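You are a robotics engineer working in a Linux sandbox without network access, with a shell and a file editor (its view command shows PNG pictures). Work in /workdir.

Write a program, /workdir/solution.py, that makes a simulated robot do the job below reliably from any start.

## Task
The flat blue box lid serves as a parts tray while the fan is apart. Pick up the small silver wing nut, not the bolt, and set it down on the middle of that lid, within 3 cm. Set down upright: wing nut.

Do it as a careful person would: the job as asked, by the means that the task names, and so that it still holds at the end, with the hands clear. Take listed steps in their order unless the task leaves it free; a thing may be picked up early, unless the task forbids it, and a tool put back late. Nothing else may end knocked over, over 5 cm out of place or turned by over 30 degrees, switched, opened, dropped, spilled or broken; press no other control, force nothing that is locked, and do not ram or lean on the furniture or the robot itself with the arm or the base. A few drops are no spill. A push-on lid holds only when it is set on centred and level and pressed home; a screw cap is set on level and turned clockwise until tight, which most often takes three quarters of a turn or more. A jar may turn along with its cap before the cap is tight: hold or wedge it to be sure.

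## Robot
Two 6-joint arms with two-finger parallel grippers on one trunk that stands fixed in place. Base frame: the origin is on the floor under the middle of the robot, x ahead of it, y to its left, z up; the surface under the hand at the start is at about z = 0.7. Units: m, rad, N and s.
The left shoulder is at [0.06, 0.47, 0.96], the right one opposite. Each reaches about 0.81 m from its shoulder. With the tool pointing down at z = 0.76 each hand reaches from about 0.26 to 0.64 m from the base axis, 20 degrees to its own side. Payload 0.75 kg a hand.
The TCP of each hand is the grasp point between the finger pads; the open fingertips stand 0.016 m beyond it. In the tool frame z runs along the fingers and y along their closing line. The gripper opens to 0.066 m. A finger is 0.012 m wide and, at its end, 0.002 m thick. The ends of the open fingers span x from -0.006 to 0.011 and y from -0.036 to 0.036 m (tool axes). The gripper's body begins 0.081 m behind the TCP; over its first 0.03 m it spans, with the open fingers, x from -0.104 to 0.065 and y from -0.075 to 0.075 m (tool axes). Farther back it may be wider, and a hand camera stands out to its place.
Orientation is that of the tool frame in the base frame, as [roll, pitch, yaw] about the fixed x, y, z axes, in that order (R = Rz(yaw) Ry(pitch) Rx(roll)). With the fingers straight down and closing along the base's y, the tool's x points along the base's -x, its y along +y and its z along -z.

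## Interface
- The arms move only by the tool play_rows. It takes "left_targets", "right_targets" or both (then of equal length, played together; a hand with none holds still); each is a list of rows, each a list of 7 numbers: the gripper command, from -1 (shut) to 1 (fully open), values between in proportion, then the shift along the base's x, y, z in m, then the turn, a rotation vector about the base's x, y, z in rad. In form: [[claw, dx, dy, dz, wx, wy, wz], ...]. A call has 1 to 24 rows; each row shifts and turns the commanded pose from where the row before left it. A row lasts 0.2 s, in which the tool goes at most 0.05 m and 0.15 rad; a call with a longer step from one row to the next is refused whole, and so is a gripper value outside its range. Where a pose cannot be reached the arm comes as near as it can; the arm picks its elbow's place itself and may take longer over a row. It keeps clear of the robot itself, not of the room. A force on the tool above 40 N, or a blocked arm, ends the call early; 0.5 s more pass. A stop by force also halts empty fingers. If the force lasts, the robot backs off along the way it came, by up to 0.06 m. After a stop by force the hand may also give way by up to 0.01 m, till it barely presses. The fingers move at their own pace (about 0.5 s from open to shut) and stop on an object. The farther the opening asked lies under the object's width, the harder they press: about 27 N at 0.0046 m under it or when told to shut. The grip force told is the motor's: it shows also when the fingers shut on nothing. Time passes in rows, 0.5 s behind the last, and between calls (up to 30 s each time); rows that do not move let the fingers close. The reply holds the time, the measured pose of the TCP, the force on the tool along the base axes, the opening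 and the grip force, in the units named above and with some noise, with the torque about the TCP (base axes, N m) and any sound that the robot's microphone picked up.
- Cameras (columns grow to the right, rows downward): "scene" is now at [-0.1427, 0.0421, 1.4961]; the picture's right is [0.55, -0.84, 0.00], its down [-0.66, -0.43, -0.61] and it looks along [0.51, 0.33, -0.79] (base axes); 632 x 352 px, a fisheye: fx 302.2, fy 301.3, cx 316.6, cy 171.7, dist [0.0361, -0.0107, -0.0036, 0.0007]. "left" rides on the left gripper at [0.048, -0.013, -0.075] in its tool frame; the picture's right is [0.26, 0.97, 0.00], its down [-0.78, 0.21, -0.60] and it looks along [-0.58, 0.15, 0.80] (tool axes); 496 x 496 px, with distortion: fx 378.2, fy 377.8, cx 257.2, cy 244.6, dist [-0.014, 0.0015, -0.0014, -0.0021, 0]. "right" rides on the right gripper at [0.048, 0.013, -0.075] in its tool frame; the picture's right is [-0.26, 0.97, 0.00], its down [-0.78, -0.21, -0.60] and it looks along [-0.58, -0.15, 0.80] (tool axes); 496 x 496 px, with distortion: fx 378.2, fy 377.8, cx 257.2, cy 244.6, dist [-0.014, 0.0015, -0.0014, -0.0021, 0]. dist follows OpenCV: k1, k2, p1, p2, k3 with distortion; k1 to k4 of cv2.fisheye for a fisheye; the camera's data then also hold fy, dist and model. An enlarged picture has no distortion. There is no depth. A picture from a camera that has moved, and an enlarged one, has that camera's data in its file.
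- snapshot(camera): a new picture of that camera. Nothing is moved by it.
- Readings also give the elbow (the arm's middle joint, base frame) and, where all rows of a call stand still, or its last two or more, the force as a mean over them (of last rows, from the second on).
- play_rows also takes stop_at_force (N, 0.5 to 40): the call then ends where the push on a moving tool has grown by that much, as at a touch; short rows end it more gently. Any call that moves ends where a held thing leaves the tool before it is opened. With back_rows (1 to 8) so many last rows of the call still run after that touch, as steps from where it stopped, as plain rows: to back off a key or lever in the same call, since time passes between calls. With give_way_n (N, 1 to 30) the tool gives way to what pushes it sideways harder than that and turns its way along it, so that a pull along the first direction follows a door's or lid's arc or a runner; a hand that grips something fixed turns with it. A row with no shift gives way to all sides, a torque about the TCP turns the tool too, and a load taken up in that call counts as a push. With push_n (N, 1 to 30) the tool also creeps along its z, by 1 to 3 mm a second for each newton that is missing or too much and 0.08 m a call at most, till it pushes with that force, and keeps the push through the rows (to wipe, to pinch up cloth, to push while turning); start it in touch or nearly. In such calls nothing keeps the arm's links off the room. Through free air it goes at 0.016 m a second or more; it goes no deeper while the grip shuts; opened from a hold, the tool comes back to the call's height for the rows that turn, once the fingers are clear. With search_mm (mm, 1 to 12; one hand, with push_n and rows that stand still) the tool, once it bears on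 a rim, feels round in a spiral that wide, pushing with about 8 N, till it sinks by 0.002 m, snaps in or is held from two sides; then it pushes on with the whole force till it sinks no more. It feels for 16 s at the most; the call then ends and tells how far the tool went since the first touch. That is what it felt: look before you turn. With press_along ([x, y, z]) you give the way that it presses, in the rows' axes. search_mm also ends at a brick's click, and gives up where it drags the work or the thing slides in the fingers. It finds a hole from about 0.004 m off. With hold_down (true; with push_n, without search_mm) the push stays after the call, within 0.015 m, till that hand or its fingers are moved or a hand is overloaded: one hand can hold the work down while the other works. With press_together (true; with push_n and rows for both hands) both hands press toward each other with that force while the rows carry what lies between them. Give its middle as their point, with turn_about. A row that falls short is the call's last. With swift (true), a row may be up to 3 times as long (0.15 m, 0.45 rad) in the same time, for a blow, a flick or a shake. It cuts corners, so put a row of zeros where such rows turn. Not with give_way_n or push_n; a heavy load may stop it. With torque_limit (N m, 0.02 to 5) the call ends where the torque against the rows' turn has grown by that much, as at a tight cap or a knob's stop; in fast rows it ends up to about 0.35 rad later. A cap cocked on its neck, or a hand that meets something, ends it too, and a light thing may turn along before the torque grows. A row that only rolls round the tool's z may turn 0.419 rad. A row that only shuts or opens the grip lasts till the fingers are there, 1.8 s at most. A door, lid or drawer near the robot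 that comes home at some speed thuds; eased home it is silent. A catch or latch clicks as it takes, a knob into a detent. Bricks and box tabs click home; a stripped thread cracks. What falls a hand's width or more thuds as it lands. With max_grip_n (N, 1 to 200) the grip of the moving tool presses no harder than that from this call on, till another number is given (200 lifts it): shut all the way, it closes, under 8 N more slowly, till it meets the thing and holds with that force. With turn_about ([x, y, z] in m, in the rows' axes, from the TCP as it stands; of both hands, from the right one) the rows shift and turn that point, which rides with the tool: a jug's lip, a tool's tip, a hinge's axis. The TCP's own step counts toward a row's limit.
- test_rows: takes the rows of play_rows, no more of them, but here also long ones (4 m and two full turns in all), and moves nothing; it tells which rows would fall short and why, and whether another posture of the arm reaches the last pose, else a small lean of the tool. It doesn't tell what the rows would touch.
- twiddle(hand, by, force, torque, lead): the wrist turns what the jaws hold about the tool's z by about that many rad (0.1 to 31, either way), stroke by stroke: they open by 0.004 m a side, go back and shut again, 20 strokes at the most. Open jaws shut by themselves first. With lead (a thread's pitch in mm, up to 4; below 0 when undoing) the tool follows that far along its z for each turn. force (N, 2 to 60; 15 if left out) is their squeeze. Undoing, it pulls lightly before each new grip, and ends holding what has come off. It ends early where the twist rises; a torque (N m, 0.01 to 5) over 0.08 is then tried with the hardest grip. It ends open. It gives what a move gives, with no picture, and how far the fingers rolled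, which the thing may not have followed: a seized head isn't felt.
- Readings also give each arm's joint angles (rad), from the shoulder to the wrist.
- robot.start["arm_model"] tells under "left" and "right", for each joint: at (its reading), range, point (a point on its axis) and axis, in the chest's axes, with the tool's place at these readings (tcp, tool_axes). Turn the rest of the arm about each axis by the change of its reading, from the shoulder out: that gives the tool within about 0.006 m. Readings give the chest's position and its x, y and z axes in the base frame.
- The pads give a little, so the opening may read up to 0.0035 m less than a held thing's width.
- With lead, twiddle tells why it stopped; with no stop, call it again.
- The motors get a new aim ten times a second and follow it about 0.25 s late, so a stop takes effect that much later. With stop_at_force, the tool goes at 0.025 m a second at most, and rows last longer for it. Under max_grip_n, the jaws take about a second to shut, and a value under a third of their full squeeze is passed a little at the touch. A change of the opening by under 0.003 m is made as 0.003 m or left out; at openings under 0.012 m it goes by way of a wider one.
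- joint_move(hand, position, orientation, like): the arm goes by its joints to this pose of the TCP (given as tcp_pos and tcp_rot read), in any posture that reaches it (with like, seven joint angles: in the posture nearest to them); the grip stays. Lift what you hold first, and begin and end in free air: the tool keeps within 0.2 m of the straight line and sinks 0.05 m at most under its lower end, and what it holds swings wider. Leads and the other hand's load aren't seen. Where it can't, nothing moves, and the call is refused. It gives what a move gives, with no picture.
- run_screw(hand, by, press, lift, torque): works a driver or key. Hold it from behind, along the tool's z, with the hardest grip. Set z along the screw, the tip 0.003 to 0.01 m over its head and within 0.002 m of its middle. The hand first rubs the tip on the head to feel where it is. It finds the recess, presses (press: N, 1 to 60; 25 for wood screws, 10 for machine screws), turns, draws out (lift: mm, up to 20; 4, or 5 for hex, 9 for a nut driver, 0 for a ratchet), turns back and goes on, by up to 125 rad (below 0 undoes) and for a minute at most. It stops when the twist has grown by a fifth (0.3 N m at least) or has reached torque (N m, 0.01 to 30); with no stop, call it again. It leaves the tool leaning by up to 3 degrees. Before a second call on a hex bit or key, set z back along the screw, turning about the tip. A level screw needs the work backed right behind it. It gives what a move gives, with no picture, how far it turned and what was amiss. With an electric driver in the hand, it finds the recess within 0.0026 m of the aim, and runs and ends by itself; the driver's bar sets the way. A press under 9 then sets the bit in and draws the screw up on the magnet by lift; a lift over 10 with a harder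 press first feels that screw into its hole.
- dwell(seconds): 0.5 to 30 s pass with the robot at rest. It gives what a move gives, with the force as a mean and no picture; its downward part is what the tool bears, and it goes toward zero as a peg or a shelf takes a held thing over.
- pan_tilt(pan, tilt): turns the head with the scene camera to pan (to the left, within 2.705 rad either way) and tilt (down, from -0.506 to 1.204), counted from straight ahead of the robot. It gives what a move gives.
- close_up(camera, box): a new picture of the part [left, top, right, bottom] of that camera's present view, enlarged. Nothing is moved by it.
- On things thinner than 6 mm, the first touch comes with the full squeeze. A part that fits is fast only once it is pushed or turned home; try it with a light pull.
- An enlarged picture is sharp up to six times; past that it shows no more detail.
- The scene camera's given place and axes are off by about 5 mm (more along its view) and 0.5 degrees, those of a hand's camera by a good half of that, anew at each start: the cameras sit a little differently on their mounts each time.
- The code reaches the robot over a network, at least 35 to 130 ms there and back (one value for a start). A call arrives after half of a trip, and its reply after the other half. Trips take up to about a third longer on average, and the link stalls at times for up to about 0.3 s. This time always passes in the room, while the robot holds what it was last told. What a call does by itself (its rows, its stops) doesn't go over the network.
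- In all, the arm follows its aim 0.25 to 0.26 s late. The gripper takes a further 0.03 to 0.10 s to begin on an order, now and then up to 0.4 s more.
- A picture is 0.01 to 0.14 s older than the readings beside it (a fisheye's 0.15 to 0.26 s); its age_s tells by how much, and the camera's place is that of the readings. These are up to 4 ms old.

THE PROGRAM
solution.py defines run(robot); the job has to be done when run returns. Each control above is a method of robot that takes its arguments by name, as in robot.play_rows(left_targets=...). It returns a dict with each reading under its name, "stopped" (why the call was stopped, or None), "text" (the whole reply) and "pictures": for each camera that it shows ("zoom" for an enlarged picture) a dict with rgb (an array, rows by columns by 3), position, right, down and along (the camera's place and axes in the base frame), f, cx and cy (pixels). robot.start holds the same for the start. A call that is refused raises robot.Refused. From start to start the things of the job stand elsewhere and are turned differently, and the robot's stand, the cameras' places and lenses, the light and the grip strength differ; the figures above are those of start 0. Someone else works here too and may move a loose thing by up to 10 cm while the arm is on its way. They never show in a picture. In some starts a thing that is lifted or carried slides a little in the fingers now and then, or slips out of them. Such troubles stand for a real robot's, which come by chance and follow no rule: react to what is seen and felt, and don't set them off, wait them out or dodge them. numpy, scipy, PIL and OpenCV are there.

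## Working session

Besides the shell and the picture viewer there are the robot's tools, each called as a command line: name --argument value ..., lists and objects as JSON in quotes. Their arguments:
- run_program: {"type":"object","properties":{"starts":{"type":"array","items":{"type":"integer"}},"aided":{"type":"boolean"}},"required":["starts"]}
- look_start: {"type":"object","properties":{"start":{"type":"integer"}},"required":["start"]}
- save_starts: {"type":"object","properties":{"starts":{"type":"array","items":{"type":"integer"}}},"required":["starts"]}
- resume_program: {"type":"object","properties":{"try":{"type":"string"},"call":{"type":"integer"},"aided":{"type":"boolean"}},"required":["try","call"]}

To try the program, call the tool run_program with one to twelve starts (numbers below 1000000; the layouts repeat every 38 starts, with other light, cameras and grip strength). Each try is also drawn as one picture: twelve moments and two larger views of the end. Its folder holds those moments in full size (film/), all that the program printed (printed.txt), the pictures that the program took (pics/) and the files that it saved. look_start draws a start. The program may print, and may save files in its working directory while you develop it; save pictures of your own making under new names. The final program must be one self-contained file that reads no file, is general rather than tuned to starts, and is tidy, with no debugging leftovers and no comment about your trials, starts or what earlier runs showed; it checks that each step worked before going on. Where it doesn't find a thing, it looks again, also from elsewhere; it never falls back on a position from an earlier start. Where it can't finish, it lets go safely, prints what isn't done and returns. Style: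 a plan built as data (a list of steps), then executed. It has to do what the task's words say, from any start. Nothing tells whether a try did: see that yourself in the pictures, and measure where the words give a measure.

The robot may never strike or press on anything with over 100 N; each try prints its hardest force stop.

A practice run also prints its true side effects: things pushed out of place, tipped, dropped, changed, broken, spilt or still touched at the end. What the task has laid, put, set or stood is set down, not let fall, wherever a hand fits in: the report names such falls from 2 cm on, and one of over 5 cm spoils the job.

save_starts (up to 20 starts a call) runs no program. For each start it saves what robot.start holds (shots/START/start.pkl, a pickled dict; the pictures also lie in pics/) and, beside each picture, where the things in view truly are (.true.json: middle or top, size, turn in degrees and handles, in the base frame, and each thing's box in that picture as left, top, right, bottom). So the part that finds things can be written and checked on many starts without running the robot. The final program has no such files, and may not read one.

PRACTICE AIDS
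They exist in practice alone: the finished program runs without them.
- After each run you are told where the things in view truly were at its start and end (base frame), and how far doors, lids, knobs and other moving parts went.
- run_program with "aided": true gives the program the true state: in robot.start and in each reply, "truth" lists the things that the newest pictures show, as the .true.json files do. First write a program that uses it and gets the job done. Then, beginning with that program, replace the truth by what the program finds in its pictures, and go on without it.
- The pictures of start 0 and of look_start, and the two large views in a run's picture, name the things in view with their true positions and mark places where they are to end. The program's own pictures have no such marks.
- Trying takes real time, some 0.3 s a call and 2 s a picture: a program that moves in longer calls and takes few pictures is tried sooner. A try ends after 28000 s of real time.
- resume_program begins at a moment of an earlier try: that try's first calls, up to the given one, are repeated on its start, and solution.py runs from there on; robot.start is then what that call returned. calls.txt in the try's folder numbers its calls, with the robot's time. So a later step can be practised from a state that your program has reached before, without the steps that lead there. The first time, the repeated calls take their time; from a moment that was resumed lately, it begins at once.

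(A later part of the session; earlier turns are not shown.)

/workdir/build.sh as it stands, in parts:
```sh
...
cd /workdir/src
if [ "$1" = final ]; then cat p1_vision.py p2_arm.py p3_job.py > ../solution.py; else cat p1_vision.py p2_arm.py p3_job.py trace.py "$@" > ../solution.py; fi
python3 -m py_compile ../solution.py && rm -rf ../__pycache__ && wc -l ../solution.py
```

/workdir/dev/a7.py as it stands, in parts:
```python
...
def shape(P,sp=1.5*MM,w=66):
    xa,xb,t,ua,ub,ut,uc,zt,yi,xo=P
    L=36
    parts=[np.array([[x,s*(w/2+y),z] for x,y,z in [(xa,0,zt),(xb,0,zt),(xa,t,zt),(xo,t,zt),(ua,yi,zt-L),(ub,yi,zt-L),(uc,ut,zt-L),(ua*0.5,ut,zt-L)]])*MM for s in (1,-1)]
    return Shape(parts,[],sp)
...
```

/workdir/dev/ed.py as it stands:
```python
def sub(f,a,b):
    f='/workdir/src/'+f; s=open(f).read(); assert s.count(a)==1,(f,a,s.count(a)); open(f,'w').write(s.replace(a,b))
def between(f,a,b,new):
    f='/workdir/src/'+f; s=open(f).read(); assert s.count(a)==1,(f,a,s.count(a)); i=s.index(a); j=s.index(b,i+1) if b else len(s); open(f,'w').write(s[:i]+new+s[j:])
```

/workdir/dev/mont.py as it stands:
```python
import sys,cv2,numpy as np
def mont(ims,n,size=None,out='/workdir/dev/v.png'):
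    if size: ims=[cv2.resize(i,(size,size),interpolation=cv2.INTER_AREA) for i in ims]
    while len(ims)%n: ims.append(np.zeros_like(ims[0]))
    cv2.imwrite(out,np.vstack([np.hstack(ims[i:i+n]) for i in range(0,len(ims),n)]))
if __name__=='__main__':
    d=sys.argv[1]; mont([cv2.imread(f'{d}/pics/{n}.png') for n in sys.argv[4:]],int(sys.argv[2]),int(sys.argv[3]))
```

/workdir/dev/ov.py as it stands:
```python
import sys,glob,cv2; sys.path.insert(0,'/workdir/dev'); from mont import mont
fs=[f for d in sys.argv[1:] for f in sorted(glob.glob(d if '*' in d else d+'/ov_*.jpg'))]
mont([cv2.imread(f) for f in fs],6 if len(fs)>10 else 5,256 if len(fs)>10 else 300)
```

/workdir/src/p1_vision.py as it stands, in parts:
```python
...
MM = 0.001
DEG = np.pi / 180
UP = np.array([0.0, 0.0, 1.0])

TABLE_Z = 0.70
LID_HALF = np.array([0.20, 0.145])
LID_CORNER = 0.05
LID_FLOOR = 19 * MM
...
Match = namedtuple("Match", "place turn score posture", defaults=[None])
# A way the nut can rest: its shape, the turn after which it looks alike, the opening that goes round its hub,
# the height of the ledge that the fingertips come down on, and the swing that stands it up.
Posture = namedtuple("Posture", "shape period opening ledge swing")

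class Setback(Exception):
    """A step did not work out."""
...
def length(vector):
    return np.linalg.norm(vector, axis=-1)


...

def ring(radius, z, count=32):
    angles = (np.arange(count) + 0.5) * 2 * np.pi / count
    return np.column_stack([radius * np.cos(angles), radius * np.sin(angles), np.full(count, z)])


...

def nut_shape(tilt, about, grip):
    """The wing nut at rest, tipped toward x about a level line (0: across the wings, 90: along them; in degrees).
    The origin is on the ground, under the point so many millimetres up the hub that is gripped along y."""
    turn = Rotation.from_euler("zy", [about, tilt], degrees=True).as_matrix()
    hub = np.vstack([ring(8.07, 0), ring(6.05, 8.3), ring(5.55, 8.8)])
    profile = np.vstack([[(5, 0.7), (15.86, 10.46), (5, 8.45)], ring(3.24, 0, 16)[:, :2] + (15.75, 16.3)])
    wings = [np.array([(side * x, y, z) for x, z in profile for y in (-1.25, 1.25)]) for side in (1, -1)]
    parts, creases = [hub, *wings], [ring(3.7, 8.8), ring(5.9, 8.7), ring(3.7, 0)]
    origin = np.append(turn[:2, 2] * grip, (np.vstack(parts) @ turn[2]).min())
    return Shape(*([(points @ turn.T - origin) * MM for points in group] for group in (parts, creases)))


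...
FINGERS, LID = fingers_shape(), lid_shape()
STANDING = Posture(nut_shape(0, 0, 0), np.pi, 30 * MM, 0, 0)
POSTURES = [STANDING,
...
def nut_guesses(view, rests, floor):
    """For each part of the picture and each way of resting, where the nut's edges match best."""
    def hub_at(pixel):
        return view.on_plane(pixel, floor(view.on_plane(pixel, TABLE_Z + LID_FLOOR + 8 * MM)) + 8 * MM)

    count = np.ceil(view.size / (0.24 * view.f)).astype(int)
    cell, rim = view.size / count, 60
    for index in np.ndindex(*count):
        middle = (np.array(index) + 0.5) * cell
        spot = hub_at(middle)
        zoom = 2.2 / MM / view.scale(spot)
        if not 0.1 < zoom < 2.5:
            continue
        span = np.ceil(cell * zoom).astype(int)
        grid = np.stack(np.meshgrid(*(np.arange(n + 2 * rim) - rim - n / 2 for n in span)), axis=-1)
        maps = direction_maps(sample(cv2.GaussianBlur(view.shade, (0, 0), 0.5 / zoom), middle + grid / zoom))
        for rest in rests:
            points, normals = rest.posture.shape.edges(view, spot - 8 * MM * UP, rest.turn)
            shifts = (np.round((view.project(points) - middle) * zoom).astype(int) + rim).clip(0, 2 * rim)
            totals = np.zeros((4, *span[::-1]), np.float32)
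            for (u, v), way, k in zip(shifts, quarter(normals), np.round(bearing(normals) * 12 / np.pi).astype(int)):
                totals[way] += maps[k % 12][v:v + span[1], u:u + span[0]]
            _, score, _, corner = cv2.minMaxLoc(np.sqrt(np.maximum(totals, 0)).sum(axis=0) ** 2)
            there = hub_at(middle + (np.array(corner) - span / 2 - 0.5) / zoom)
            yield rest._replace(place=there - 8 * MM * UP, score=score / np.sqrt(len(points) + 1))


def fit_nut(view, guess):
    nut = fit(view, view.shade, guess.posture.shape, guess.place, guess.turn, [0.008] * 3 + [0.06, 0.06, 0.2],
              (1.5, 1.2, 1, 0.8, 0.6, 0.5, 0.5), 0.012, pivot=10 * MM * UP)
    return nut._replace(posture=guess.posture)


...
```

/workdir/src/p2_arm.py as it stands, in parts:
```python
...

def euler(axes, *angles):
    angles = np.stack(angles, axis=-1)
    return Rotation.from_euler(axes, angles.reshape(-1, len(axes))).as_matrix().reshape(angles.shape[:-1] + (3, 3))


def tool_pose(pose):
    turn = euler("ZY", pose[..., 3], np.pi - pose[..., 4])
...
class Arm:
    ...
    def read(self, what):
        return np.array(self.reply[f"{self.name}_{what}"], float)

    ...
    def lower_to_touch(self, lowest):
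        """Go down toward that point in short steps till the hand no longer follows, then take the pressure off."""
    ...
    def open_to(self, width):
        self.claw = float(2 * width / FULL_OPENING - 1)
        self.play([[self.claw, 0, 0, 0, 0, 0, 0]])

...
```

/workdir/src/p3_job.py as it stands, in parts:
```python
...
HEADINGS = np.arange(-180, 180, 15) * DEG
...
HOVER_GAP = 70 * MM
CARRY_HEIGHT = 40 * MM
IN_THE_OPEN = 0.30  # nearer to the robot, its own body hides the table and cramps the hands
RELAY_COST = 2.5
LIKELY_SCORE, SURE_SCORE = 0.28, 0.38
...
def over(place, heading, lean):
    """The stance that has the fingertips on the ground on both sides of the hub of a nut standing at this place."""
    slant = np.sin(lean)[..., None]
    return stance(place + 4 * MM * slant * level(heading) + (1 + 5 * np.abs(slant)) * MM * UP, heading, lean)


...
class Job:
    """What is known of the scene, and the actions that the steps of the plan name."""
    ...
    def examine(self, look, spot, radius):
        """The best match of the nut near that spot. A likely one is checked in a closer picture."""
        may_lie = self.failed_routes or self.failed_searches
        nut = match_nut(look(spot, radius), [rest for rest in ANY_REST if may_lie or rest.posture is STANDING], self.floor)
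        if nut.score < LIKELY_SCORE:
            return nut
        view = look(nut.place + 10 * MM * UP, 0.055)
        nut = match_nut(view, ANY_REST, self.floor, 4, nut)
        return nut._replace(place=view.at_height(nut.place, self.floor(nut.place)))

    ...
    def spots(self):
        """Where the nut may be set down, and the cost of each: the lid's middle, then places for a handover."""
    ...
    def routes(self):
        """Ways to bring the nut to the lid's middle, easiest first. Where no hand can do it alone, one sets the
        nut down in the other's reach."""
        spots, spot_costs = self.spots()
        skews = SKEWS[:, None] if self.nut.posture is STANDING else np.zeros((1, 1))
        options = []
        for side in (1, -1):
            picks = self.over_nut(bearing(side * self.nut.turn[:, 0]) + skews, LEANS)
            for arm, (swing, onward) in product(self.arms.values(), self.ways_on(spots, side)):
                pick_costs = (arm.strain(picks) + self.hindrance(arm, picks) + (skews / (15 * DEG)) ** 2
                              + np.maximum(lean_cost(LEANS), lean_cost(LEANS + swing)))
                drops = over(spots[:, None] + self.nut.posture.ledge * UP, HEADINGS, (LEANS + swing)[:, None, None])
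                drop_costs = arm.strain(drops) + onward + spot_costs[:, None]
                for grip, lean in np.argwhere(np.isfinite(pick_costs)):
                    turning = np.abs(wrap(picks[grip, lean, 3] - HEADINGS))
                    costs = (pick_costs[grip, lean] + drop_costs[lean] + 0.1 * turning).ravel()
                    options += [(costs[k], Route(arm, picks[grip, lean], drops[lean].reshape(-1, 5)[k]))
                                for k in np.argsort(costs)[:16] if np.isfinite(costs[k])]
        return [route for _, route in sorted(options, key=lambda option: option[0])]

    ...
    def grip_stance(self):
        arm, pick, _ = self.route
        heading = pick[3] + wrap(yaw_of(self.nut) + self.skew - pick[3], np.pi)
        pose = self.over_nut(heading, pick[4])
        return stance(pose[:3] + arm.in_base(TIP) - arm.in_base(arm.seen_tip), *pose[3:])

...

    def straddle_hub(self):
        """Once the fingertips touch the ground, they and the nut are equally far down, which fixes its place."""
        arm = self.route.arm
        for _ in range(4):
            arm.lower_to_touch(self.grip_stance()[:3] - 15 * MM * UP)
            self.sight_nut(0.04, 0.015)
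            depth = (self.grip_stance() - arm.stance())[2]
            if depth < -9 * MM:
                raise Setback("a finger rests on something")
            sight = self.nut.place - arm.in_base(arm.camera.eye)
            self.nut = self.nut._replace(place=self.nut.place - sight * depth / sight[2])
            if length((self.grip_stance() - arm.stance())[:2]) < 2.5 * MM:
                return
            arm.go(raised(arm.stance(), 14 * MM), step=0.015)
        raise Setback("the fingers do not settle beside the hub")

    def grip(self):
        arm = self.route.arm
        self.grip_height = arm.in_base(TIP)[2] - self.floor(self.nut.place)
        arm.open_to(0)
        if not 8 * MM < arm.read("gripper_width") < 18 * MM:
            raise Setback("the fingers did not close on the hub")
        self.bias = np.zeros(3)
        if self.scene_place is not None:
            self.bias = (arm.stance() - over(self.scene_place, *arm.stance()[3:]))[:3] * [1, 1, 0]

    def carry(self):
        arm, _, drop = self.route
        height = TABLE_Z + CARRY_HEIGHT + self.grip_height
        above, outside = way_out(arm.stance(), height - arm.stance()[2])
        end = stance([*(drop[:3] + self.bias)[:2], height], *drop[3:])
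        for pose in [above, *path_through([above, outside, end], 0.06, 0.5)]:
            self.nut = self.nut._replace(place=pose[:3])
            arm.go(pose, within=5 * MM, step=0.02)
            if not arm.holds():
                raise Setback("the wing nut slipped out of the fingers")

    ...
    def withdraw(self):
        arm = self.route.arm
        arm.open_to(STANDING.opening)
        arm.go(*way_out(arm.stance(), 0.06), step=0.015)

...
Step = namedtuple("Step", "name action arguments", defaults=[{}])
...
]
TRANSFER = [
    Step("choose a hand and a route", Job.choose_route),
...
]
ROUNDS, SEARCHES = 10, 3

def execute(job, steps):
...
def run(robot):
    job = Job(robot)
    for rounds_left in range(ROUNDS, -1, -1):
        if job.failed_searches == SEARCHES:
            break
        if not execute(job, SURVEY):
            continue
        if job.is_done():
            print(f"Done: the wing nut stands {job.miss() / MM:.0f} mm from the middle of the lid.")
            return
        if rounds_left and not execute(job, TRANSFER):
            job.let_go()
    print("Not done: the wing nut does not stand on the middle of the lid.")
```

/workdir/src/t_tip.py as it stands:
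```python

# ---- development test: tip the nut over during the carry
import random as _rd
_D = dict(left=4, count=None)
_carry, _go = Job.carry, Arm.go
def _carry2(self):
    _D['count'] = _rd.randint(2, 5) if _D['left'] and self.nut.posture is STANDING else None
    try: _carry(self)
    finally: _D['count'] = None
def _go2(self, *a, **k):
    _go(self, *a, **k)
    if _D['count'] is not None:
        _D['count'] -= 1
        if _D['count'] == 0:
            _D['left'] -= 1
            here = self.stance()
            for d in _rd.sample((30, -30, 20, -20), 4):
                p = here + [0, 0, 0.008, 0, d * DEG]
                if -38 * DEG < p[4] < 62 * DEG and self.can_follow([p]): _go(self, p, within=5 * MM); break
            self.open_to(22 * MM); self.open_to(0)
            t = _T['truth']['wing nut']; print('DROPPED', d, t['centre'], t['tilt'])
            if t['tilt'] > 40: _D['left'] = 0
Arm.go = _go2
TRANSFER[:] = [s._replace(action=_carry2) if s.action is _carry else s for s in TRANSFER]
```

```bash
cd /workdir/dev; cat > gr.sh <<'EOF'
for s in "$@"; do echo "#### $s"; awk '/DROPPED.* (114|90|50)$/{c=1} c' ../runs/$s/trace.txt | grep -v "^PRINT\| test \|box lid" | awk '/   route/{print} /== grip|!!/{if(!n){print a; print b; print c}; n=3} n>0{print; n--} {a=b;b=c;c=$0}' | grep -v "^==" | sed 's/ F \[.*//; s/px.mm.*cpu ...//; s/  */ /g' | cut -c1-130 | head -${N:-40}; done
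EOF
N=48 bash gr.sh 022_start93 022_start91; python3 ov.py "../runs/022_start93/ov_0[6-9]*nut.jpg"
```

```text
#### 022_start93



!! Setback('the wing nut slipped out of the fingers')
 #40 r n1 tip [ 327.7 -121.4 47.6] w 30.0
 #41 r n6 tip [ 329.1 -120. 106.4] w 30.0
 route right (0.314 -0.159 h61 l5) -> (0.360 -0.020 h90 l5) 
 true wing nut [0.317, -0.149, 0.706] 151.0 97
 #66 nut 0.37 [ 324.4 -140.4 -6.6] P3 yaw -124 tilt 6.3 ([0.317, -0.149, 0.706], 151.0, 97)
 #67 nut 0.30 [ 327.8 -136.5 -14.2] P3 yaw -122 tilt 3.5 ([0.317, -0.149, 0.706], 151.0, 97)
!! Setback('the wing nut is not where it was')
 #68 r n1 tip [ 318. -144. 8.1] w 30.0
 true wing nut [0.317, -0.148, 0.706] 151.0 95
 route right (0.312 -0.161 h61 l-20) -> (0.299 0.011 h-30 l-20) 
 #118 r n1 tip [ 313.2 -150.4 7.6] w 22.4
 true wing nut [0.314, -0.152, 0.706] 150.0 110
 #119 nut 0.61 [ 317.8 -148.7 -10.8] P3 yaw -121 tilt 2.9 ([0.314, -0.152, 0.706], 150.0, 110)
 #120 r n1 tip [ 313.4 -150.1 10.7] w 8.8
 true wing nut [0.314, -0.15, 0.706] 151.0 90
 #121 r n3 tip [ 313.8 -150.1 34.5] w 0.0
 true wing nut [0.315, -0.149, 0.706] 151.0 90
!! Setback('the right arm was stopped: stopped in row 3 (right hand): the held thing left the tool; the commanded pose is now the 
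 #122 r n1 tip [ 313.8 -150.2 34.4] w 30.0
 #123 r n6 tip [ 313.3 -149.6 91.4] w 30.0
 route right (0.312 -0.155 h-116 l-10) -> (0.360 -0.019 h-90 l-10) 
 #150 r n1 tip [ 316.5 -146.6 8.3] w 22.0
 true wing nut [0.315, -0.149, 0.706] 153.0 104
 #151 nut 0.40 [ 310.2 -150.7 -9.3] P2 yaw -120 tilt 3.1 ([0.315, -0.149, 0.706], 153.0, 105)
 #152 r n1 tip [ 316.1 -146. 12.6] w 0.0
 true wing nut [0.317, -0.146, 0.706] 147.0 91
 #152 r n1 tip [ 316.1 -146. 12.6] w 0.0
 true wing nut [0.317, -0.146, 0.706] 147.0 91
!! Setback('the fingers did not close on the hub')
 #153 r n1 tip [ 316. -145.8 12.8] w 30.0
 true wing nut [0.317, -0.146, 0.706] 147.0 90
 route right (0.315 -0.153 h59 l15) -> (0.360 -0.019 h90 l15) 
 #179 r n1 tip [ 318.5 -141. 8.6] w 22.0
 true wing nut [0.318, -0.145, 0.705] 148.0 111
 #180 nut 0.39 [ 324.1 -137.1 -7.8] P2 yaw -121 tilt 3.3 ([0.318, -0.145, 0.705], 148.0, 111)
 #181 r n1 tip [ 320.3 -139.1 12.7] w 0.0
 true wing nut [0.318, -0.139, 0.706] 143.0 90
 #181 r n1 tip [ 320.3 -139.1 12.7] w 0.0
 true wing nut [0.318, -0.139, 0.706] 143.0 90
!! Setback('the fingers did not close on the hub')
 #182 r n1 tip [ 319.6 -138.1 12.9] w 30.0
 #183 r n7 tip [ 321.4 -136.8 74.5] w 30.0
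 route right (0.315 -0.147 h53 l-10) -> (0.299 0.010 h-30 l-10) 
 #207 r n2 tip [ 320.2 -136.2 7.1] w 22.0
#### 022_start91



!! Setback('the wing nut slipped out of the fingers')
 #66 r n1 tip [358.4 9.8 47.6] w 29.9
 #67 r n5 tip [358.5 12.4 107.5] w 29.9
 route left (0.392 0.032 h-166 l-5) -> (0.452 0.126 h-105 l-5) 
 true wing nut [0.395, 0.031, 0.727] 112.0 88
 #97 nut 0.33 [386.2 24.9 18.4] P3 yaw 21 tilt 1.2 ([0.395, 0.031, 0.727], 112.0, 88)
 #98 nut 0.33 [386. 24.6 17.7] P3 yaw 22 tilt 0.6 ([0.395, 0.031, 0.727], 112.0, 89)
!! Setback('the wing nut is not where it was')
 #99 l n1 tip [391.5 25.9 26.6] w 30.4
 true wing nut [0.395, 0.031, 0.726] 110.0 90
 route left (0.390 0.030 h23 l5) -> (0.453 0.126 h75 l5) 
 #124 l n2 tip [393.4 28. 28.4] w 22.4
 #125 l n1 tip [393.4 28. 28.3] w 22.4
 #126 nut 0.46 [393.6 26.1 21. ] P2 yaw 19 tilt 1.6 ([0.396, 0.029, 0.726], 112.0, 90)
 #127 l n1 tip [395.1 27.7 33.5] w 0.0
 true wing nut [0.398, 0.03, 0.726] 113.0 90
 #127 l n1 tip [395.1 27.7 33.5] w 0.0
 true wing nut [0.398, 0.03, 0.726] 113.0 90
!! Setback('the fingers did not close on the hub')
 #128 l n1 tip [394. 29.6 28.5] w 29.9
 #129 l n5 tip [393. 31.8 81.9] w 29.9
 route left (0.394 0.031 h-156 l-20) -> (0.453 0.126 h-120 l-20) 
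 #175 l n1 tip [395.5 24.1 23. ] w 21.8
 #176 nut 0.37 [396.9 23.5 24.3] P2 yaw 16 tilt 4.6 ([0.402, 0.028, 0.729], 106.0, 73)
 #177 nut 0.34 [396. 23.8 20.6] P2 yaw 17 tilt 6.3 ([0.402, 0.028, 0.729], 107.0, 73)
!! Setback('the wing nut is not where it was')
 #178 l n1 tip [396. 23.7 23.1] w 30.2
 true wing nut [0.411, 0.027, 0.725] 114.0 114
 route left (0.409 0.028 h24 l20) -> (0.454 0.126 h60 l20) 
 #222 l n1 tip [415.1 28.3 28.9] w 22.4
 true wing nut [0.414, 0.026, 0.725] 94.0 109
 #223 nut 0.58 [411.1 23.6 24.5] P3 yaw 1 tilt 3.1 ([0.414, 0.026, 0.725], 94.0, 109)
 #224 l n1 tip [415.6 30. 29.5] w 13.8
 true wing nut [0.415, 0.027, 0.725] 79.0 111
 route left (0.461 0.125 h-156 l0) -> (0.454 0.123 h-105 l0) 
 #273 l n2 tip [460.4 118. 28.1] w 22.1
 #274 l n1 tip [460.4 118.2 28.5] w 21.6
 #275 nut 0.65 [460. 119.7 22. ] P3 yaw 20 tilt 1.6 ([0.465, 0.123, 0.725], 114.0, 111)
 #276 l n1 tip [462.3 117.1 32.4] w 0.0
 true wing nut [0.469, 0.116, 0.726] 112.0 90
 #276 l n1 tip [462.3 117.1 32.4] w 0.0
 true wing nut [0.469, 0.116, 0.726] 112.0 90
!! Setback('the fingers did not close on the hub')
 #277 l n1 tip [462.5 117.3 30.8] w 29.9
 #278 l n6 tip [460.8 115.6 85.3] w 29.9
```

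View /workdir/dev/v.png

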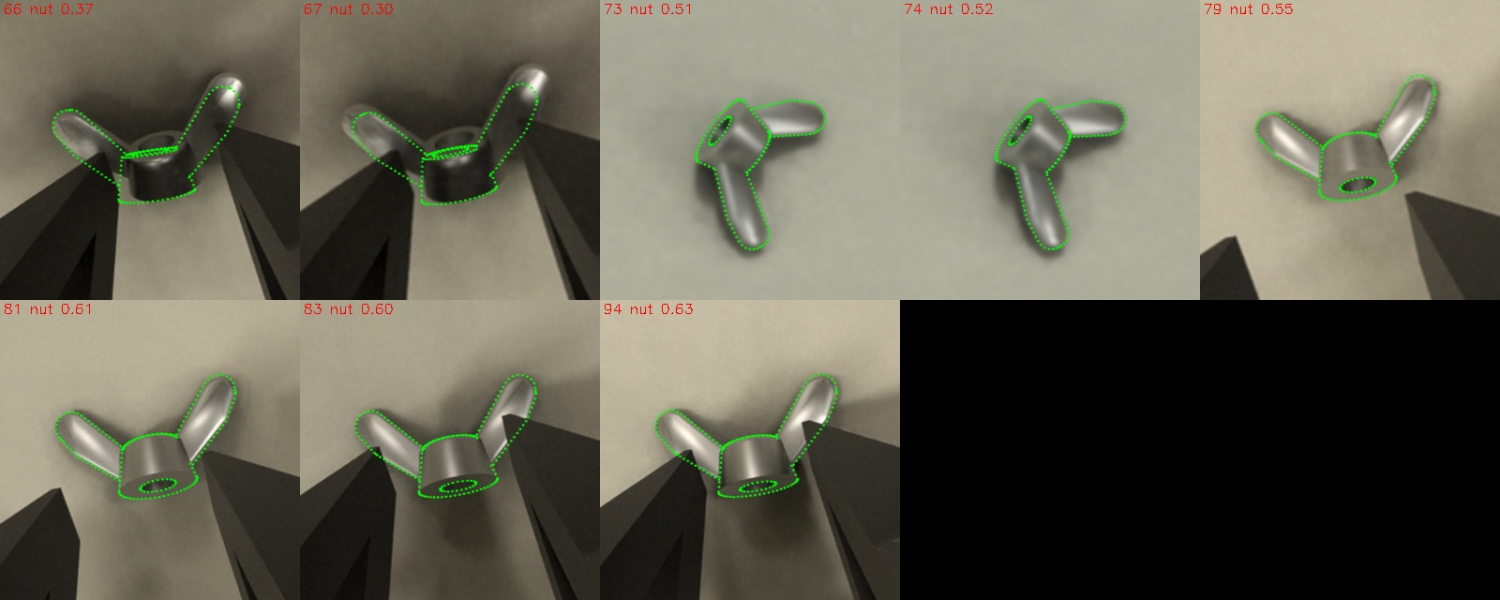

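```bash
cd /workdir/dev; awk '/DROPPED.* 50$/{c=1} c' ../runs/022_start92/trace.txt | grep " nut 0\|route \|!!" | grep -v PRINT | sed 's/px.mm.*cpu ...//' | cut -c1-140 | head -30; python3 ov.py "../runs/022_start92/ov_0[4-9]*nut.jpg"; python3 - <<'EOF'
import cv2; im=cv2.imread('v.png'); cv2.imwrite('v.png',im[:520])
EOF
```

```text
!! Setback('the wing nut slipped out of the fingers')
   #48 nut 0.35 [ 326.8 -104.4    1.1] P0 yaw -4 tilt 3.6  ([0.328, -0.114, 0.711], -161.0, 50)
   #49 nut 0.34 [ 328.7 -104.8   -2.1] P0 yaw -5 tilt 3.2  ([0.328, -0.114, 0.711], -161.0, 50)
   #50 nut 0.33 [ 327.7 -103.8    0.2] P0 yaw -0 tilt 0.4  ([0.328, -0.114, 0.711], -161.0, 50)
   #51 nut 0.33 [ 328.3 -104.1   -0.5] P0 yaw -5 tilt 3.1  ([0.328, -0.114, 0.711], -161.0, 50)
   #52 nut 0.23 [343.7 192.8  18.6] P0 yaw 74 tilt 0.5  ([0.328, -0.114, 0.711], -161.0, 50)
   #53 nut 0.30 [ 512.  -330.3    0.7] P0 yaw 1 tilt 2.2  ([0.328, -0.114, 0.711], -161.0, 50)
   #54 nut 0.34 [ 775.1 -507.2    1.1] P1 yaw 13 tilt 3.8 8 ([0.328, -0.114, 0.711], -161.0, 50)
   #55 nut 0.33 [905.3 -39.   -0.8] P1 yaw 30 tilt 5.4 2 ([0.328, -0.114, 0.711], -161.0, 50)
   #56 nut 0.35 [1327.2   20.6   -0.3] P3 yaw -13 tilt 2.5 3 ([0.328, -0.114, 0.711], -161.0, 50)
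   #60 nut 0.45 [ 224.9 -142.7    0.4] P1 yaw 176 tilt 5.4  ([0.328, -0.114, 0.711], -161.0, 50)
   #61 nut 0.39 [ 224.4 -142.5   -0.3] P1 yaw 175 tilt 6.4  ([0.328, -0.114, 0.711], -161.0, 50)
== choose a hand and a route #64
   route right (0.224 -0.142 h175 l15) -> (0.329 -0.019 h150 l15) 
   #90 nut 0.39 [ 227.5 -150.5    0.2] P1 yaw 174 tilt 7.3  ([0.328, -0.114, 0.711], -161.0, 50)
   #92 nut 0.36 [ 231.7 -133.9    1.1] P1 yaw 175 tilt 6.1  ([0.328, -0.114, 0.711], -161.0, 50)
   #93 nut 0.32 [ 218.7 -164.     1.3] P1 yaw 176 tilt 3.8  ([0.328, -0.114, 0.711], -161.0, 50)
!! Setback('the wing nut is not where it was')
   #100 nut 0.30 [ 328.1 -102.7    1.6] P1 yaw -174 tilt 1.2  ([0.328, -0.114, 0.711], -161.0, 50)
   #101 nut 0.34 [ 328.  -104.8    1.7] P1 yaw -177 tilt 6.8  ([0.328, -0.114, 0.711], -161.0, 50)
   #102 nut 0.33 [ 327.  -103.9    1. ] P0 yaw -7 tilt 1.6  ([0.328, -0.114, 0.711], -161.0, 50)
   #103 nut 0.32 [ 328.9 -104.5   -1.7] P0 yaw -4 tilt 3.9  ([0.328, -0.114, 0.711], -161.0, 50)
   #104 nut 0.25 [239.2 109.2  19.8] P1 yaw 178 tilt 4.5  ([0.328, -0.114, 0.711], -161.0, 50)
   #105 nut 0.31 [ 512.  -330.3    0.7] P0 yaw -180 tilt 1.9  ([0.328, -0.114, 0.711], -161.0, 50)
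   #106 nut 0.39 [ 789.7 -521.2    0.5] P1 yaw 47 tilt 2.1 9 ([0.328, -0.114, 0.711], -161.0, 50)
== choose a hand and a route #106
!! Setback('no hand can bring the wing nut to the lid')
   #108 nut 0.38 [ 781.8 -512.6    0.3] P2 yaw -104 tilt 1.7 1 ([0.328, -0.114, 0.711], -161.0, 50)
   #109 nut 0.36 [ 783.5 -513.5   -1.3] P1 yaw 78 tilt 1.6 9 ([0.328, -0.114, 0.711], -161.0, 50)
   #110 nut 0.34 [ 329.8 -105.8   -1.5] P1 yaw 162 tilt 3.7  ([0.328, -0.114, 0.711], -161.0, 50)
```

View /workdir/dev/v.png

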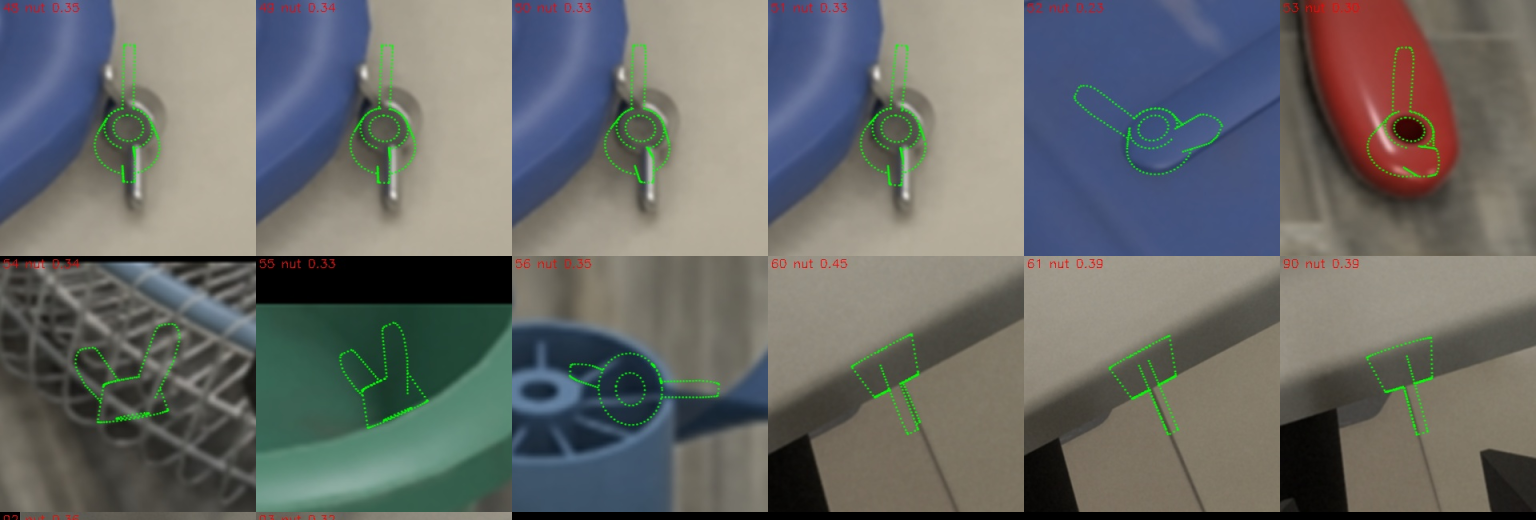

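```bash
cd /workdir/dev; cat > /tmp/e.py <<'EOF'
from ed import *
f='p1_vision.py'
between(f,'# A way the nut can rest','Posture = namedtuple','''# A way the nut can rest: its shape, the turn after which it looks alike, the opening that goes round it,
# the height at which the fingertips come to rest, and the swing that stands it up.
''')
between(f,'def nut_shape(tilt, about, grip):','    hub = np.vstack','''def nut_shape(turn, grip):
    """The wing nut at rest in that turn. The origin is on the ground, under the point so many millimetres along
    the nut's axis where the fingers take it. They close along y."""
''')
between(f,'STANDING = Posture(','ANY_REST','''STANDING = Posture(nut_shape(np.eye(3), 0), np.pi, 30 * MM, 0, 0)
FLAT = Posture(nut_shape(euler("zy", 90 * DEG, 90 * DEG), 16), 2 * np.pi, 52 * MM, 0, 65 * DEG)
PROPPED = Posture(nut_shape(euler("zy", 90 * DEG, 113 * DEG), 5), 2 * np.pi, 19 * MM, 6 * MM, 0)
POSTURES = (STANDING, FLAT, PROPPED)
''')
e='''def euler(axes, *angles):
    angles = np.stack(angles, axis=-1)
    return Rotation.from_euler(axes, angles.reshape(-1, len(axes))).as_matrix().reshape(angles.shape[:-1] + (3, 3))


'''
sub('p2_arm.py',e,'')
sub(f,'def ring(radius',e+'def ring(radius')
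sub(f,'''    return nut._replace(posture=guess.posture)''','''    return nut._replace(posture=guess.posture, score=nut.score * (1 if guess.posture is STANDING else 0.85))''')
sub(f,'''            yield rest._replace(place=there - 8 * MM * UP, score=score / np.sqrt(len(points) + 1))''','''            if length(there[:2]) < REACH:
                yield rest._replace(place=there - 8 * MM * UP, score=score / np.sqrt(len(points) + 1))''')
sub(f,'TABLE_Z = 0.70\n','TABLE_Z = 0.70\nREACH = 0.72\n')
f='p3_job.py'
sub(f,'''        if not 8 * MM < arm.read("gripper_width") < 18 * MM:
            raise Setback("the fingers did not close on the hub")''','''        if not 12 * MM < self.nut.posture.opening - arm.read("gripper_width") < 21 * MM:
            raise Setback("the fingers did not close on the wing nut")''')
sub(f,'''        arm, _, drop = self.route
        height =''','''        arm, pick, drop = self.route
        height =''')
sub(f,'(drop[:3] + self.bias)[:2], height]','(drop[:3] + self.bias)[:2], height + HANG * (drop[4] != pick[4])]')
sub(f,'CARRY_HEIGHT = 40 * MM\n','CARRY_HEIGHT = 40 * MM\nHANG = 12 * MM  # how much lower the nut hangs once it is swung up by its wing tips\n')
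sub(f,'arm.open_to(STANDING.opening)','arm.open_to(max(self.nut.posture.opening, STANDING.opening))')
sub(f,'over(spots[:, None] + self.nut.posture.ledge * UP, HEADINGS,','over(spots[:, None], HEADINGS,')
sub(f,'''    def grip(self):''','''    def press_flat(self):
        """A nut propped on its wing tips gives no hold. Fingers that close over its hub rock it flat."""
        arm = self.route.arm
        arm.lower_to_touch(self.grip_stance()[:3] - 15 * MM * UP)
        arm.open_to(0)

    def grip(self):''')
between(f,'TRANSFER = [','ROUNDS,','''APPROACH = [
    Step("choose a hand and a route", Job.choose_route),
    Step("see where the fingertips are", Job.see_fingertips),
    Step("hover over the wing nut", Job.hover),
    Step("come nearer", Job.close_in, dict(gap=20 * MM, above=15 * MM, within=3 * MM)),
    Step("come down to the wings", Job.close_in, dict(gap=0, above=15 * MM, within=2.5 * MM)),
]
TRANSFER = APPROACH + [
    Step("put the fingers round the wing nut", Job.straddle),
    Step("grip it", Job.grip),
    Step("carry it", Job.carry),
    Step("set it down", Job.set_down),
    Step("let go and withdraw", Job.withdraw),
]
FLATTEN = APPROACH + [
    Step("press the fallen wing nut flat", Job.press_flat),
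    Step("withdraw", Job.withdraw),
]
PLANS = {STANDING: TRANSFER, FLAT: TRANSFER, PROPPED: FLATTEN}
''')
sub(f,'def straddle_hub(self)','def straddle(self)')
sub(f,'do not settle beside the hub','do not settle beside the wing nut')
sub(f,'execute(job, TRANSFER)','execute(job, PLANS[job.nut.posture])')
sub(f,'ROUNDS, SEARCHES = 10, 3','ROUNDS, SEARCHES = 12, 3')
EOF
PYTHONPATH=. python3 /tmp/e.py; cd ..; ./build.sh final; cd dev; python3 b13.py 1 | tail -4| cut -c1-250; cd ..; ./build.sh t_tip.py
```

```text
967 ../solution.py
7  | l (0.368 0.075 h-10 l-15)->(0.356 0.162 h15 l50) 0.4s
33  | l (0.451 -0.035 h-36 l30)->(0.452 0.009 h-15 l30) | l (0.453 0.009 h-195 l-20)->(0.451 0.040 h-195 l-20) | l (0.452 0.039 h-195 l-15)->(0.451 0.040 h-195 l-15) | l (0.452 0.039 h-195 l-15)->(0.451 0.040 h-195 l-15) | l (0.452 0.039 h-195 l-15)-
44  | l (0.417 0.021 h23 l15)->(0.427 0.056 h-90 l15) | r (0.427 0.059 h90 l45)->(0.331 -0.021 h150 l-20) | l (0.331 -0.021 h60 l-10)->(0.427 0.056 h75 l-10) 1.1s
[ 0 36 22  1  0  1]
1065 ../solution.py
```

run_program --starts '[90,91,93,94,96,97]' --aided true

```text
start 90: the program ran to its end; ended at 533 s after 387 calls; force stops 0; side effects: none; picture: runs/023_start90/film.png
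truly, at the start (base frame, m): box lid middle [0.34, 0.038, 0.712], turned -162.0 degrees; bolt middle [0.45, -0.22, 0.709], turned -90.0 degrees; paint brush middle [0.56, -0.33, 0.708], turned 5.0 degrees; sponge middle [0.68, -0.165, 0.716]; washing up bowl middle [0.79, 0.09, 0.775], turned -90.0 degrees
truly, at the end (base frame, m): wing nut middle [0.338, 0.029, 0.729], turned -73.0 degrees; box lid middle [0.339, 0.041, 0.712], turned -163.0 degrees; bolt middle [0.45, -0.22, 0.709], turned -90.0 degrees; paint brush middle [0.56, -0.33, 0.708], turned 5.0 degrees; fourth rim clip of the small front guard middle [0.647, -0.523, 0.779], turned to 70.0 degrees (shut 0.0, open 70.0)
truly, parts that move: fourth rim clip of the small front guard turns from 0 (shut) to 70 (open) degrees: 70 at the start, 70 to 70 on the way, 70 at the end
Could not put the fingers round the wing nut: the right arm was stopped: out of reach.
DROPPED 30 [0.304, -0.201, 0.71] 0
Could not carry it: the wing nut slipped out of the fingers.
DROPPED 30 [0.337, -0.061, 0.729] 0
Could not carry it: the wing nut slipped out of the fingers.
DROPPED 20 [0.381, 0.05, 0.725] 114
Could not carry it: the wing nut slipped out of the fingers.
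Could not carry it: the right arm was stopped: stopped in row 5 (right hand): the held thing left the tool; the commanded pose is now the measured one.
Done: the wing nut stands 13 mm from the middle of the lid.

start 91: the program ran to its end; ended at 676 s after 532 calls; force stops 0; side effects: none; picture: runs/023_start91/film.png
truly, at the start (base frame, m): wing nut middle [0.318, -0.166, 0.71], turned 137.0 degrees; box lid middle [0.455, 0.125, 0.712], turned -162.0 degrees; bolt middle [0.55, -0.17, 0.709], turned -90.0 degrees; paint brush middle [0.66, -0.28, 0.708], turned 5.0 degrees
truly, at the end (base frame, m): wing nut middle [0.459, 0.138, 0.729], turned -32.0 degrees; box lid middle [0.459, 0.125, 0.712], turned -164.0 degrees; bolt middle [0.55, -0.17, 0.709], turned -90.0 degrees; paint brush middle [0.66, -0.28, 0.708], turned 5.0 degrees; fourth rim clip of the small front guard middle [0.747, -0.473, 0.779], turned to 70.0 degrees (shut 0.0, open 70.0)
truly, parts that move: fourth rim clip of the small front guard turns from 0 (shut) to 70 (open) degrees: 70 at the start, 70 to 70 on the way, 70 at the end
DROPPED -20 [0.332, -0.093, 0.706] 90
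Could not carry it: the wing nut slipped out of the fingers.
Could not hover over the wing nut: the wing nut is not where it was.
Could not grip it: the fingers did not close on the wing nut.
Could not grip it: the fingers did not close on the wing nut.
Could not hover over the wing nut: the left arm was stopped: out of reach.
Could not grip it: the fingers did not close on the wing nut.
Done: the wing nut stands 14 mm from the middle of the lid.

start 93: the program ran to its end; ended at 324 s after 241 calls; force stops 1, the hardest at 40 N; side effects: none; picture: runs/023_start93/film.png
truly, at the start (base frame, m): box lid middle [0.361, 0.149, 0.712], turned 66.0 degrees; bolt middle [0.45, -0.17, 0.709], turned -90.0 degrees; paint brush middle [0.56, -0.28, 0.708], turned 5.0 degrees; sponge middle [0.68, -0.115, 0.716]; washing up bowl middle [0.79, 0.14, 0.775], turned -90.0 degrees
truly, at the end (base frame, m): wing nut middle [0.369, 0.157, 0.729], turned 107.0 degrees; box lid middle [0.367, 0.161, 0.712], turned 67.0 degrees; paint brush middle [0.56, -0.28, 0.708], turned 5.0 degrees; bolt middle [0.45, -0.17, 0.709], turned -90.0 degrees; fourth rim clip of the small front guard middle [0.647, -0.473, 0.779], turned to 70.0 degrees (shut 0.0, open 70.0)
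truly, parts that move: fourth rim clip of the small front guard turns from 0 (shut) to 70 (open) degrees: 70 at the start, 70 to 70 on the way, 70 at the end
DROPPED 30 [0.328, -0.073, 0.71] 0
Could not carry it: the wing nut slipped out of the fingers.
Could not come down to the wings: the right arm was stopped: stopped in row 2 (right hand): the force on the tool passed its limit at 40 N (the readings are from after the stop); the commanded pose is now the measured one.
DROPPED -30 [0.387, 0.178, 0.725] 114
Could not carry it: the wing nut slipped out of the fingers.
Done: the wing nut stands 4 mm from the middle of the lid.

start 94: the program ran to its end; ended at 210 s after 193 calls; force stops 0; side effects: wing nut was let fall 3 cm into its place; picture: runs/023_start94/film.png
truly, at the start (base frame, m): wing nut middle [0.245, -0.06, 0.71], turned 171.0 degrees; box lid middle [0.38, 0.225, 0.712], turned -172.0 degrees; bolt middle [0.45, -0.12, 0.709], turned -90.0 degrees; paint brush middle [0.56, -0.23, 0.708], turned 5.0 degrees
truly, at the end (base frame, m): wing nut middle [0.387, 0.227, 0.729], turned 171.0 degrees; box lid middle [0.381, 0.224, 0.712], turned -172.0 degrees; fourth rim clip of the small front guard middle [0.647, -0.423, 0.779], turned to 70.0 degrees (shut 0.0, open 70.0); paint brush middle [0.56, -0.23, 0.708], turned 5.0 degrees; bolt middle [0.45, -0.12, 0.709], turned -90.0 degrees; black sling bag middle [0.531, -0.696, 0.722]
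truly, parts that move: fourth rim clip of the small front guard turns from 0 (shut) to 70 (open) degrees: 70 at the start, 70 to 70 on the way, 70 at the end; fifth rim clip of the small front guard turns from 0 (shut) to 70 (open) degrees: 70 at the start, 70 to 70 on the way, 70 at the end
Could not come nearer: the wing nut is not where it was.
DROPPED -20 [0.334, -0.022, 0.71] 0
Could not carry it: the wing nut slipped out of the fingers.
DROPPED -20 [0.377, 0.128, 0.729] 0
Could not carry it: the wing nut slipped out of the fingers.
DROPPED -30 [0.387, 0.227, 0.729] 0
Could not carry it: the wing nut slipped out of the fingers.
Done: the wing nut stands 5 mm from the middle of the lid.

start 96: the program ran to its end; ended at 15 s after 45 calls; force stops 0; side effects: none; picture: runs/023_start96/film.png
truly, at the start (base frame, m): box lid middle [0.319, 0.067, 0.712], turned 3.0 degrees; paint brush middle [0.51, -0.28, 0.708], turned 5.0 degrees; bolt middle [0.4, -0.17, 0.709], turned -90.0 degrees; sponge middle [0.63, -0.115, 0.716]; washing up bowl middle [0.74, 0.14, 0.775], turned -90.0 degrees; third rim clip of the small front guard middle [0.815, -0.393, 0.779], turned to 70.0 degrees (shut 0.0, open 70.0)
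truly, at the end (base frame, m): wing nut middle [0.297, -0.132, 0.71], turned 151.0 degrees; box lid middle [0.319, 0.067, 0.712], turned 3.0 degrees; fourth rim clip of the small front guard middle [0.597, -0.473, 0.779], turned to 70.0 degrees (shut 0.0, open 70.0); paint brush middle [0.51, -0.28, 0.708], turned 5.0 degrees; bolt middle [0.4, -0.17, 0.709], turned -90.0 degrees
truly, parts that move: third rim clip of the small front guard turns from 0 (shut) to 70 (open) degrees: 70 at the start, 70 to 70 on the way, 70 at the end; fourth rim clip of the small front guard turns from 0 (shut) to 70 (open) degrees: 70 at the start, 70 to 70 on the way, 70 at the end
Could not find the lid: the blue lid was not found.
Could not find the lid: the blue lid was not found.
Could not find the lid: the blue lid was not found.
Could not find the lid: the blue lid was not found.
Could not find the lid: the blue lid was not found.
Could not find the lid: the blue lid was not found.
Could not find the lid: the blue lid was not found.
Could not find the lid: the blue lid was not found.
Could not find the lid: the blue lid was not found.
Could not find the lid: the blue lid was not found.
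Could not find the lid: the blue lid was not found.
Could not find the lid: the blue lid was not found.
Could not find the lid: the blue lid was not found.
Not done: the wing nut does not stand on the middle of the lid.

start 97: the program ran to its end; ended at 521 s after 228 calls; force stops 0; side effects: wing nut tipped; picture: runs/023_start97/film.png
truly, at the start (base frame, m): wing nut middle [0.368, -0.06, 0.71], turned 166.0 degrees; box lid middle [0.333, 0.203, 0.712], turned -92.0 degrees; bolt middle [0.45, -0.12, 0.709], turned -90.0 degrees; paint brush middle [0.56, -0.23, 0.708], turned 5.0 degrees; sponge middle [0.68, -0.065, 0.716]; fourth rim clip of the small front guard middle [0.647, -0.423, 0.779], turned to 70.0 degrees (shut 0.0, open 70.0); washing up bowl middle [0.79, 0.19, 0.775], turned -90.0 degrees
truly, at the end (base frame, m): wing nut middle [0.336, 0.136, 0.73], turned -151.0 degrees; box lid middle [0.333, 0.203, 0.712], turned -92.0 degrees; black sling bag middle [0.531, -0.696, 0.722]; paint brush middle [0.56, -0.23, 0.708], turned 5.0 degrees; bolt middle [0.45, -0.12, 0.709], turned -90.0 degrees
truly, parts that move: fourth rim clip of the small front guard turns from 0 (shut) to 70 (open) degrees: 70 at the start, 70 to 70 on the way, 70 at the end
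DROPPED 20 [0.336, 0.136, 0.73] 50
Could not carry it: the wing nut slipped out of the fingers.
Could not find the wing nut: the wing nut was not found.
Could not find the wing nut: the wing nut was not found.
Could not find the wing nut: the wing nut was not found.
Not done: the wing nut does not stand on the middle of the lid.
```

```bash
cd /workdir/dev; grep " lid 0" ../runs/023_start96/trace.txt | head -6; ls ../runs/023_start96/pics | head -14 | tr '\n' ' '; python3 - <<'EOF'
import cv2,glob
from mont import mont
d='../runs/023_start96/'
fs=sorted(glob.glob(d+'pics/*_zoom.png'))[:2]+sorted(glob.glob(d+'ov_*lid.jpg'))[:1]
mont([cv2.imread(f) for f in fs],3,440)
EOF
grep -h " lid 0" ../runs/01[4-9]*/trace.txt ../runs/02*/trace.txt | awk '{print $3}' | sort -n | uniq -c | tr '\n' ' '
```

```text
   #7 lid 0.06 [755.4 184.    0. ] [0.319, 0.067, 0.712]
   #8 lid 0.05 [749.6 158.4   0. ] [0.319, 0.067, 0.712]
   #9 lid 0.05 [749.8 159.9   0. ] [0.319, 0.067, 0.712]
   #10 lid 0.05 [752.8 181.7   0. ] [0.319, 0.067, 0.712]
   #11 lid 0.05 [749.6 158.3   0. ] [0.319, 0.067, 0.712]
   #12 lid 0.05 [749.7 160.3  -0. ] [0.319, 0.067, 0.712]
000_left.json 000_left.png 000_right.json 000_right.png 000_scene.json 000_scene.png 007_scene.json 007_scene.png 008_zoom.json 008_zoom.png 009_zoom.json 009_zoom.png 010_zoom.json 010_zoom.png       1 0.04      31 0.05       7 0.06       3 0.26       3 0.33       1 0.34       2 0.40       8 0.41       9 0.42      10 0.43      18 0.44       3 0.45      11 0.46      16 0.47      42 0.48      11 0.49       7 0.50      23 0.51      14 0.52       7 0.53      12 0.54       9 0.55      35 0.56      13 0.57      13 0.58      16 0.59      13 0.60      31 0.61      12 0.62       1 0.63       6 0.64       1 0.65       3 0.66       5 0.70       2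 0.71 
```

View /workdir/dev/v.png

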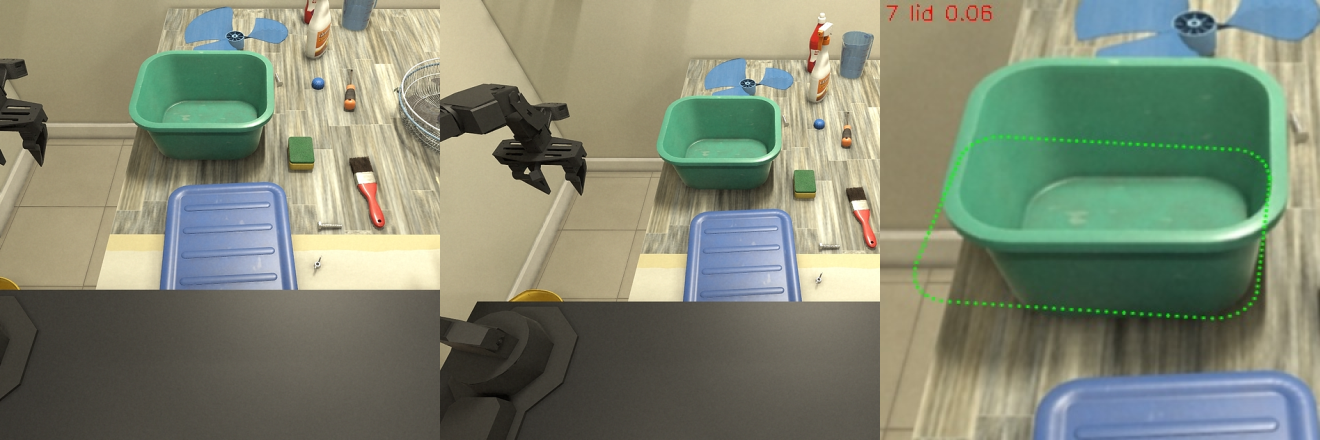

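save_starts --starts '[200,201,202,203,204,205,206,207,208,209,210,211,212,213,214,215,216,217,218,219]'

```text
shots/200: start.pkl, pics/000_scene.true.json, pics/000_right.true.json, pics/000_left.true.json
shots/201: start.pkl, pics/000_scene.true.json, pics/000_right.true.json, pics/000_left.true.json
shots/202: start.pkl, pics/000_scene.true.json, pics/000_right.true.json, pics/000_left.true.json
shots/203: start.pkl, pics/000_scene.true.json, pics/000_right.true.json, pics/000_left.true.json
shots/204: start.pkl, pics/000_scene.true.json, pics/000_right.true.json, pics/000_left.true.json
shots/205: start.pkl, pics/000_scene.true.json, pics/000_right.true.json, pics/000_left.true.json
shots/206: start.pkl, pics/000_scene.true.json, pics/000_right.true.json, pics/000_left.true.json
shots/207: start.pkl, pics/000_scene.true.json, pics/000_right.true.json, pics/000_left.true.json
shots/208: start.pkl, pics/000_scene.true.json, pics/000_right.true.json, pics/000_left.true.json
shots/209: start.pkl, pics/000_scene.true.json, pics/000_right.true.json, pics/000_left.true.json
shots/210: start.pkl, pics/000_scene.true.json, pics/000_right.true.json, pics/000_left.true.json
shots/211: start.pkl, pics/000_scene.true.json, pics/000_right.true.json, pics/000_left.true.json
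shots/212: start.pkl, pics/000_scene.true.json, pics/000_right.true.json, pics/000_left.true.json
shots/213: start.pkl, pics/000_scene.true.json, pics/000_right.true.json, pics/000_left.true.json
shots/214: start.pkl, pics/000_scene.true.json, pics/000_right.true.json, pics/000_left.true.json
shots/215: start.pkl, pics/000_scene.true.json, pics/000_right.true.json, pics/000_left.true.json
shots/216: start.pkl, pics/000_scene.true.json, pics/000_right.true.json, pics/000_left.true.json
shots/217: start.pkl, pics/000_scene.true.json, pics/000_right.true.json, pics/000_left.true.json
shots/218: start.pkl, pics/000_scene.true.json, pics/000_right.true.json, pics/000_left.true.json
shots/219: start.pkl, pics/000_scene.true.json, pics/000_right.true.json, pics/000_left.true.json
```

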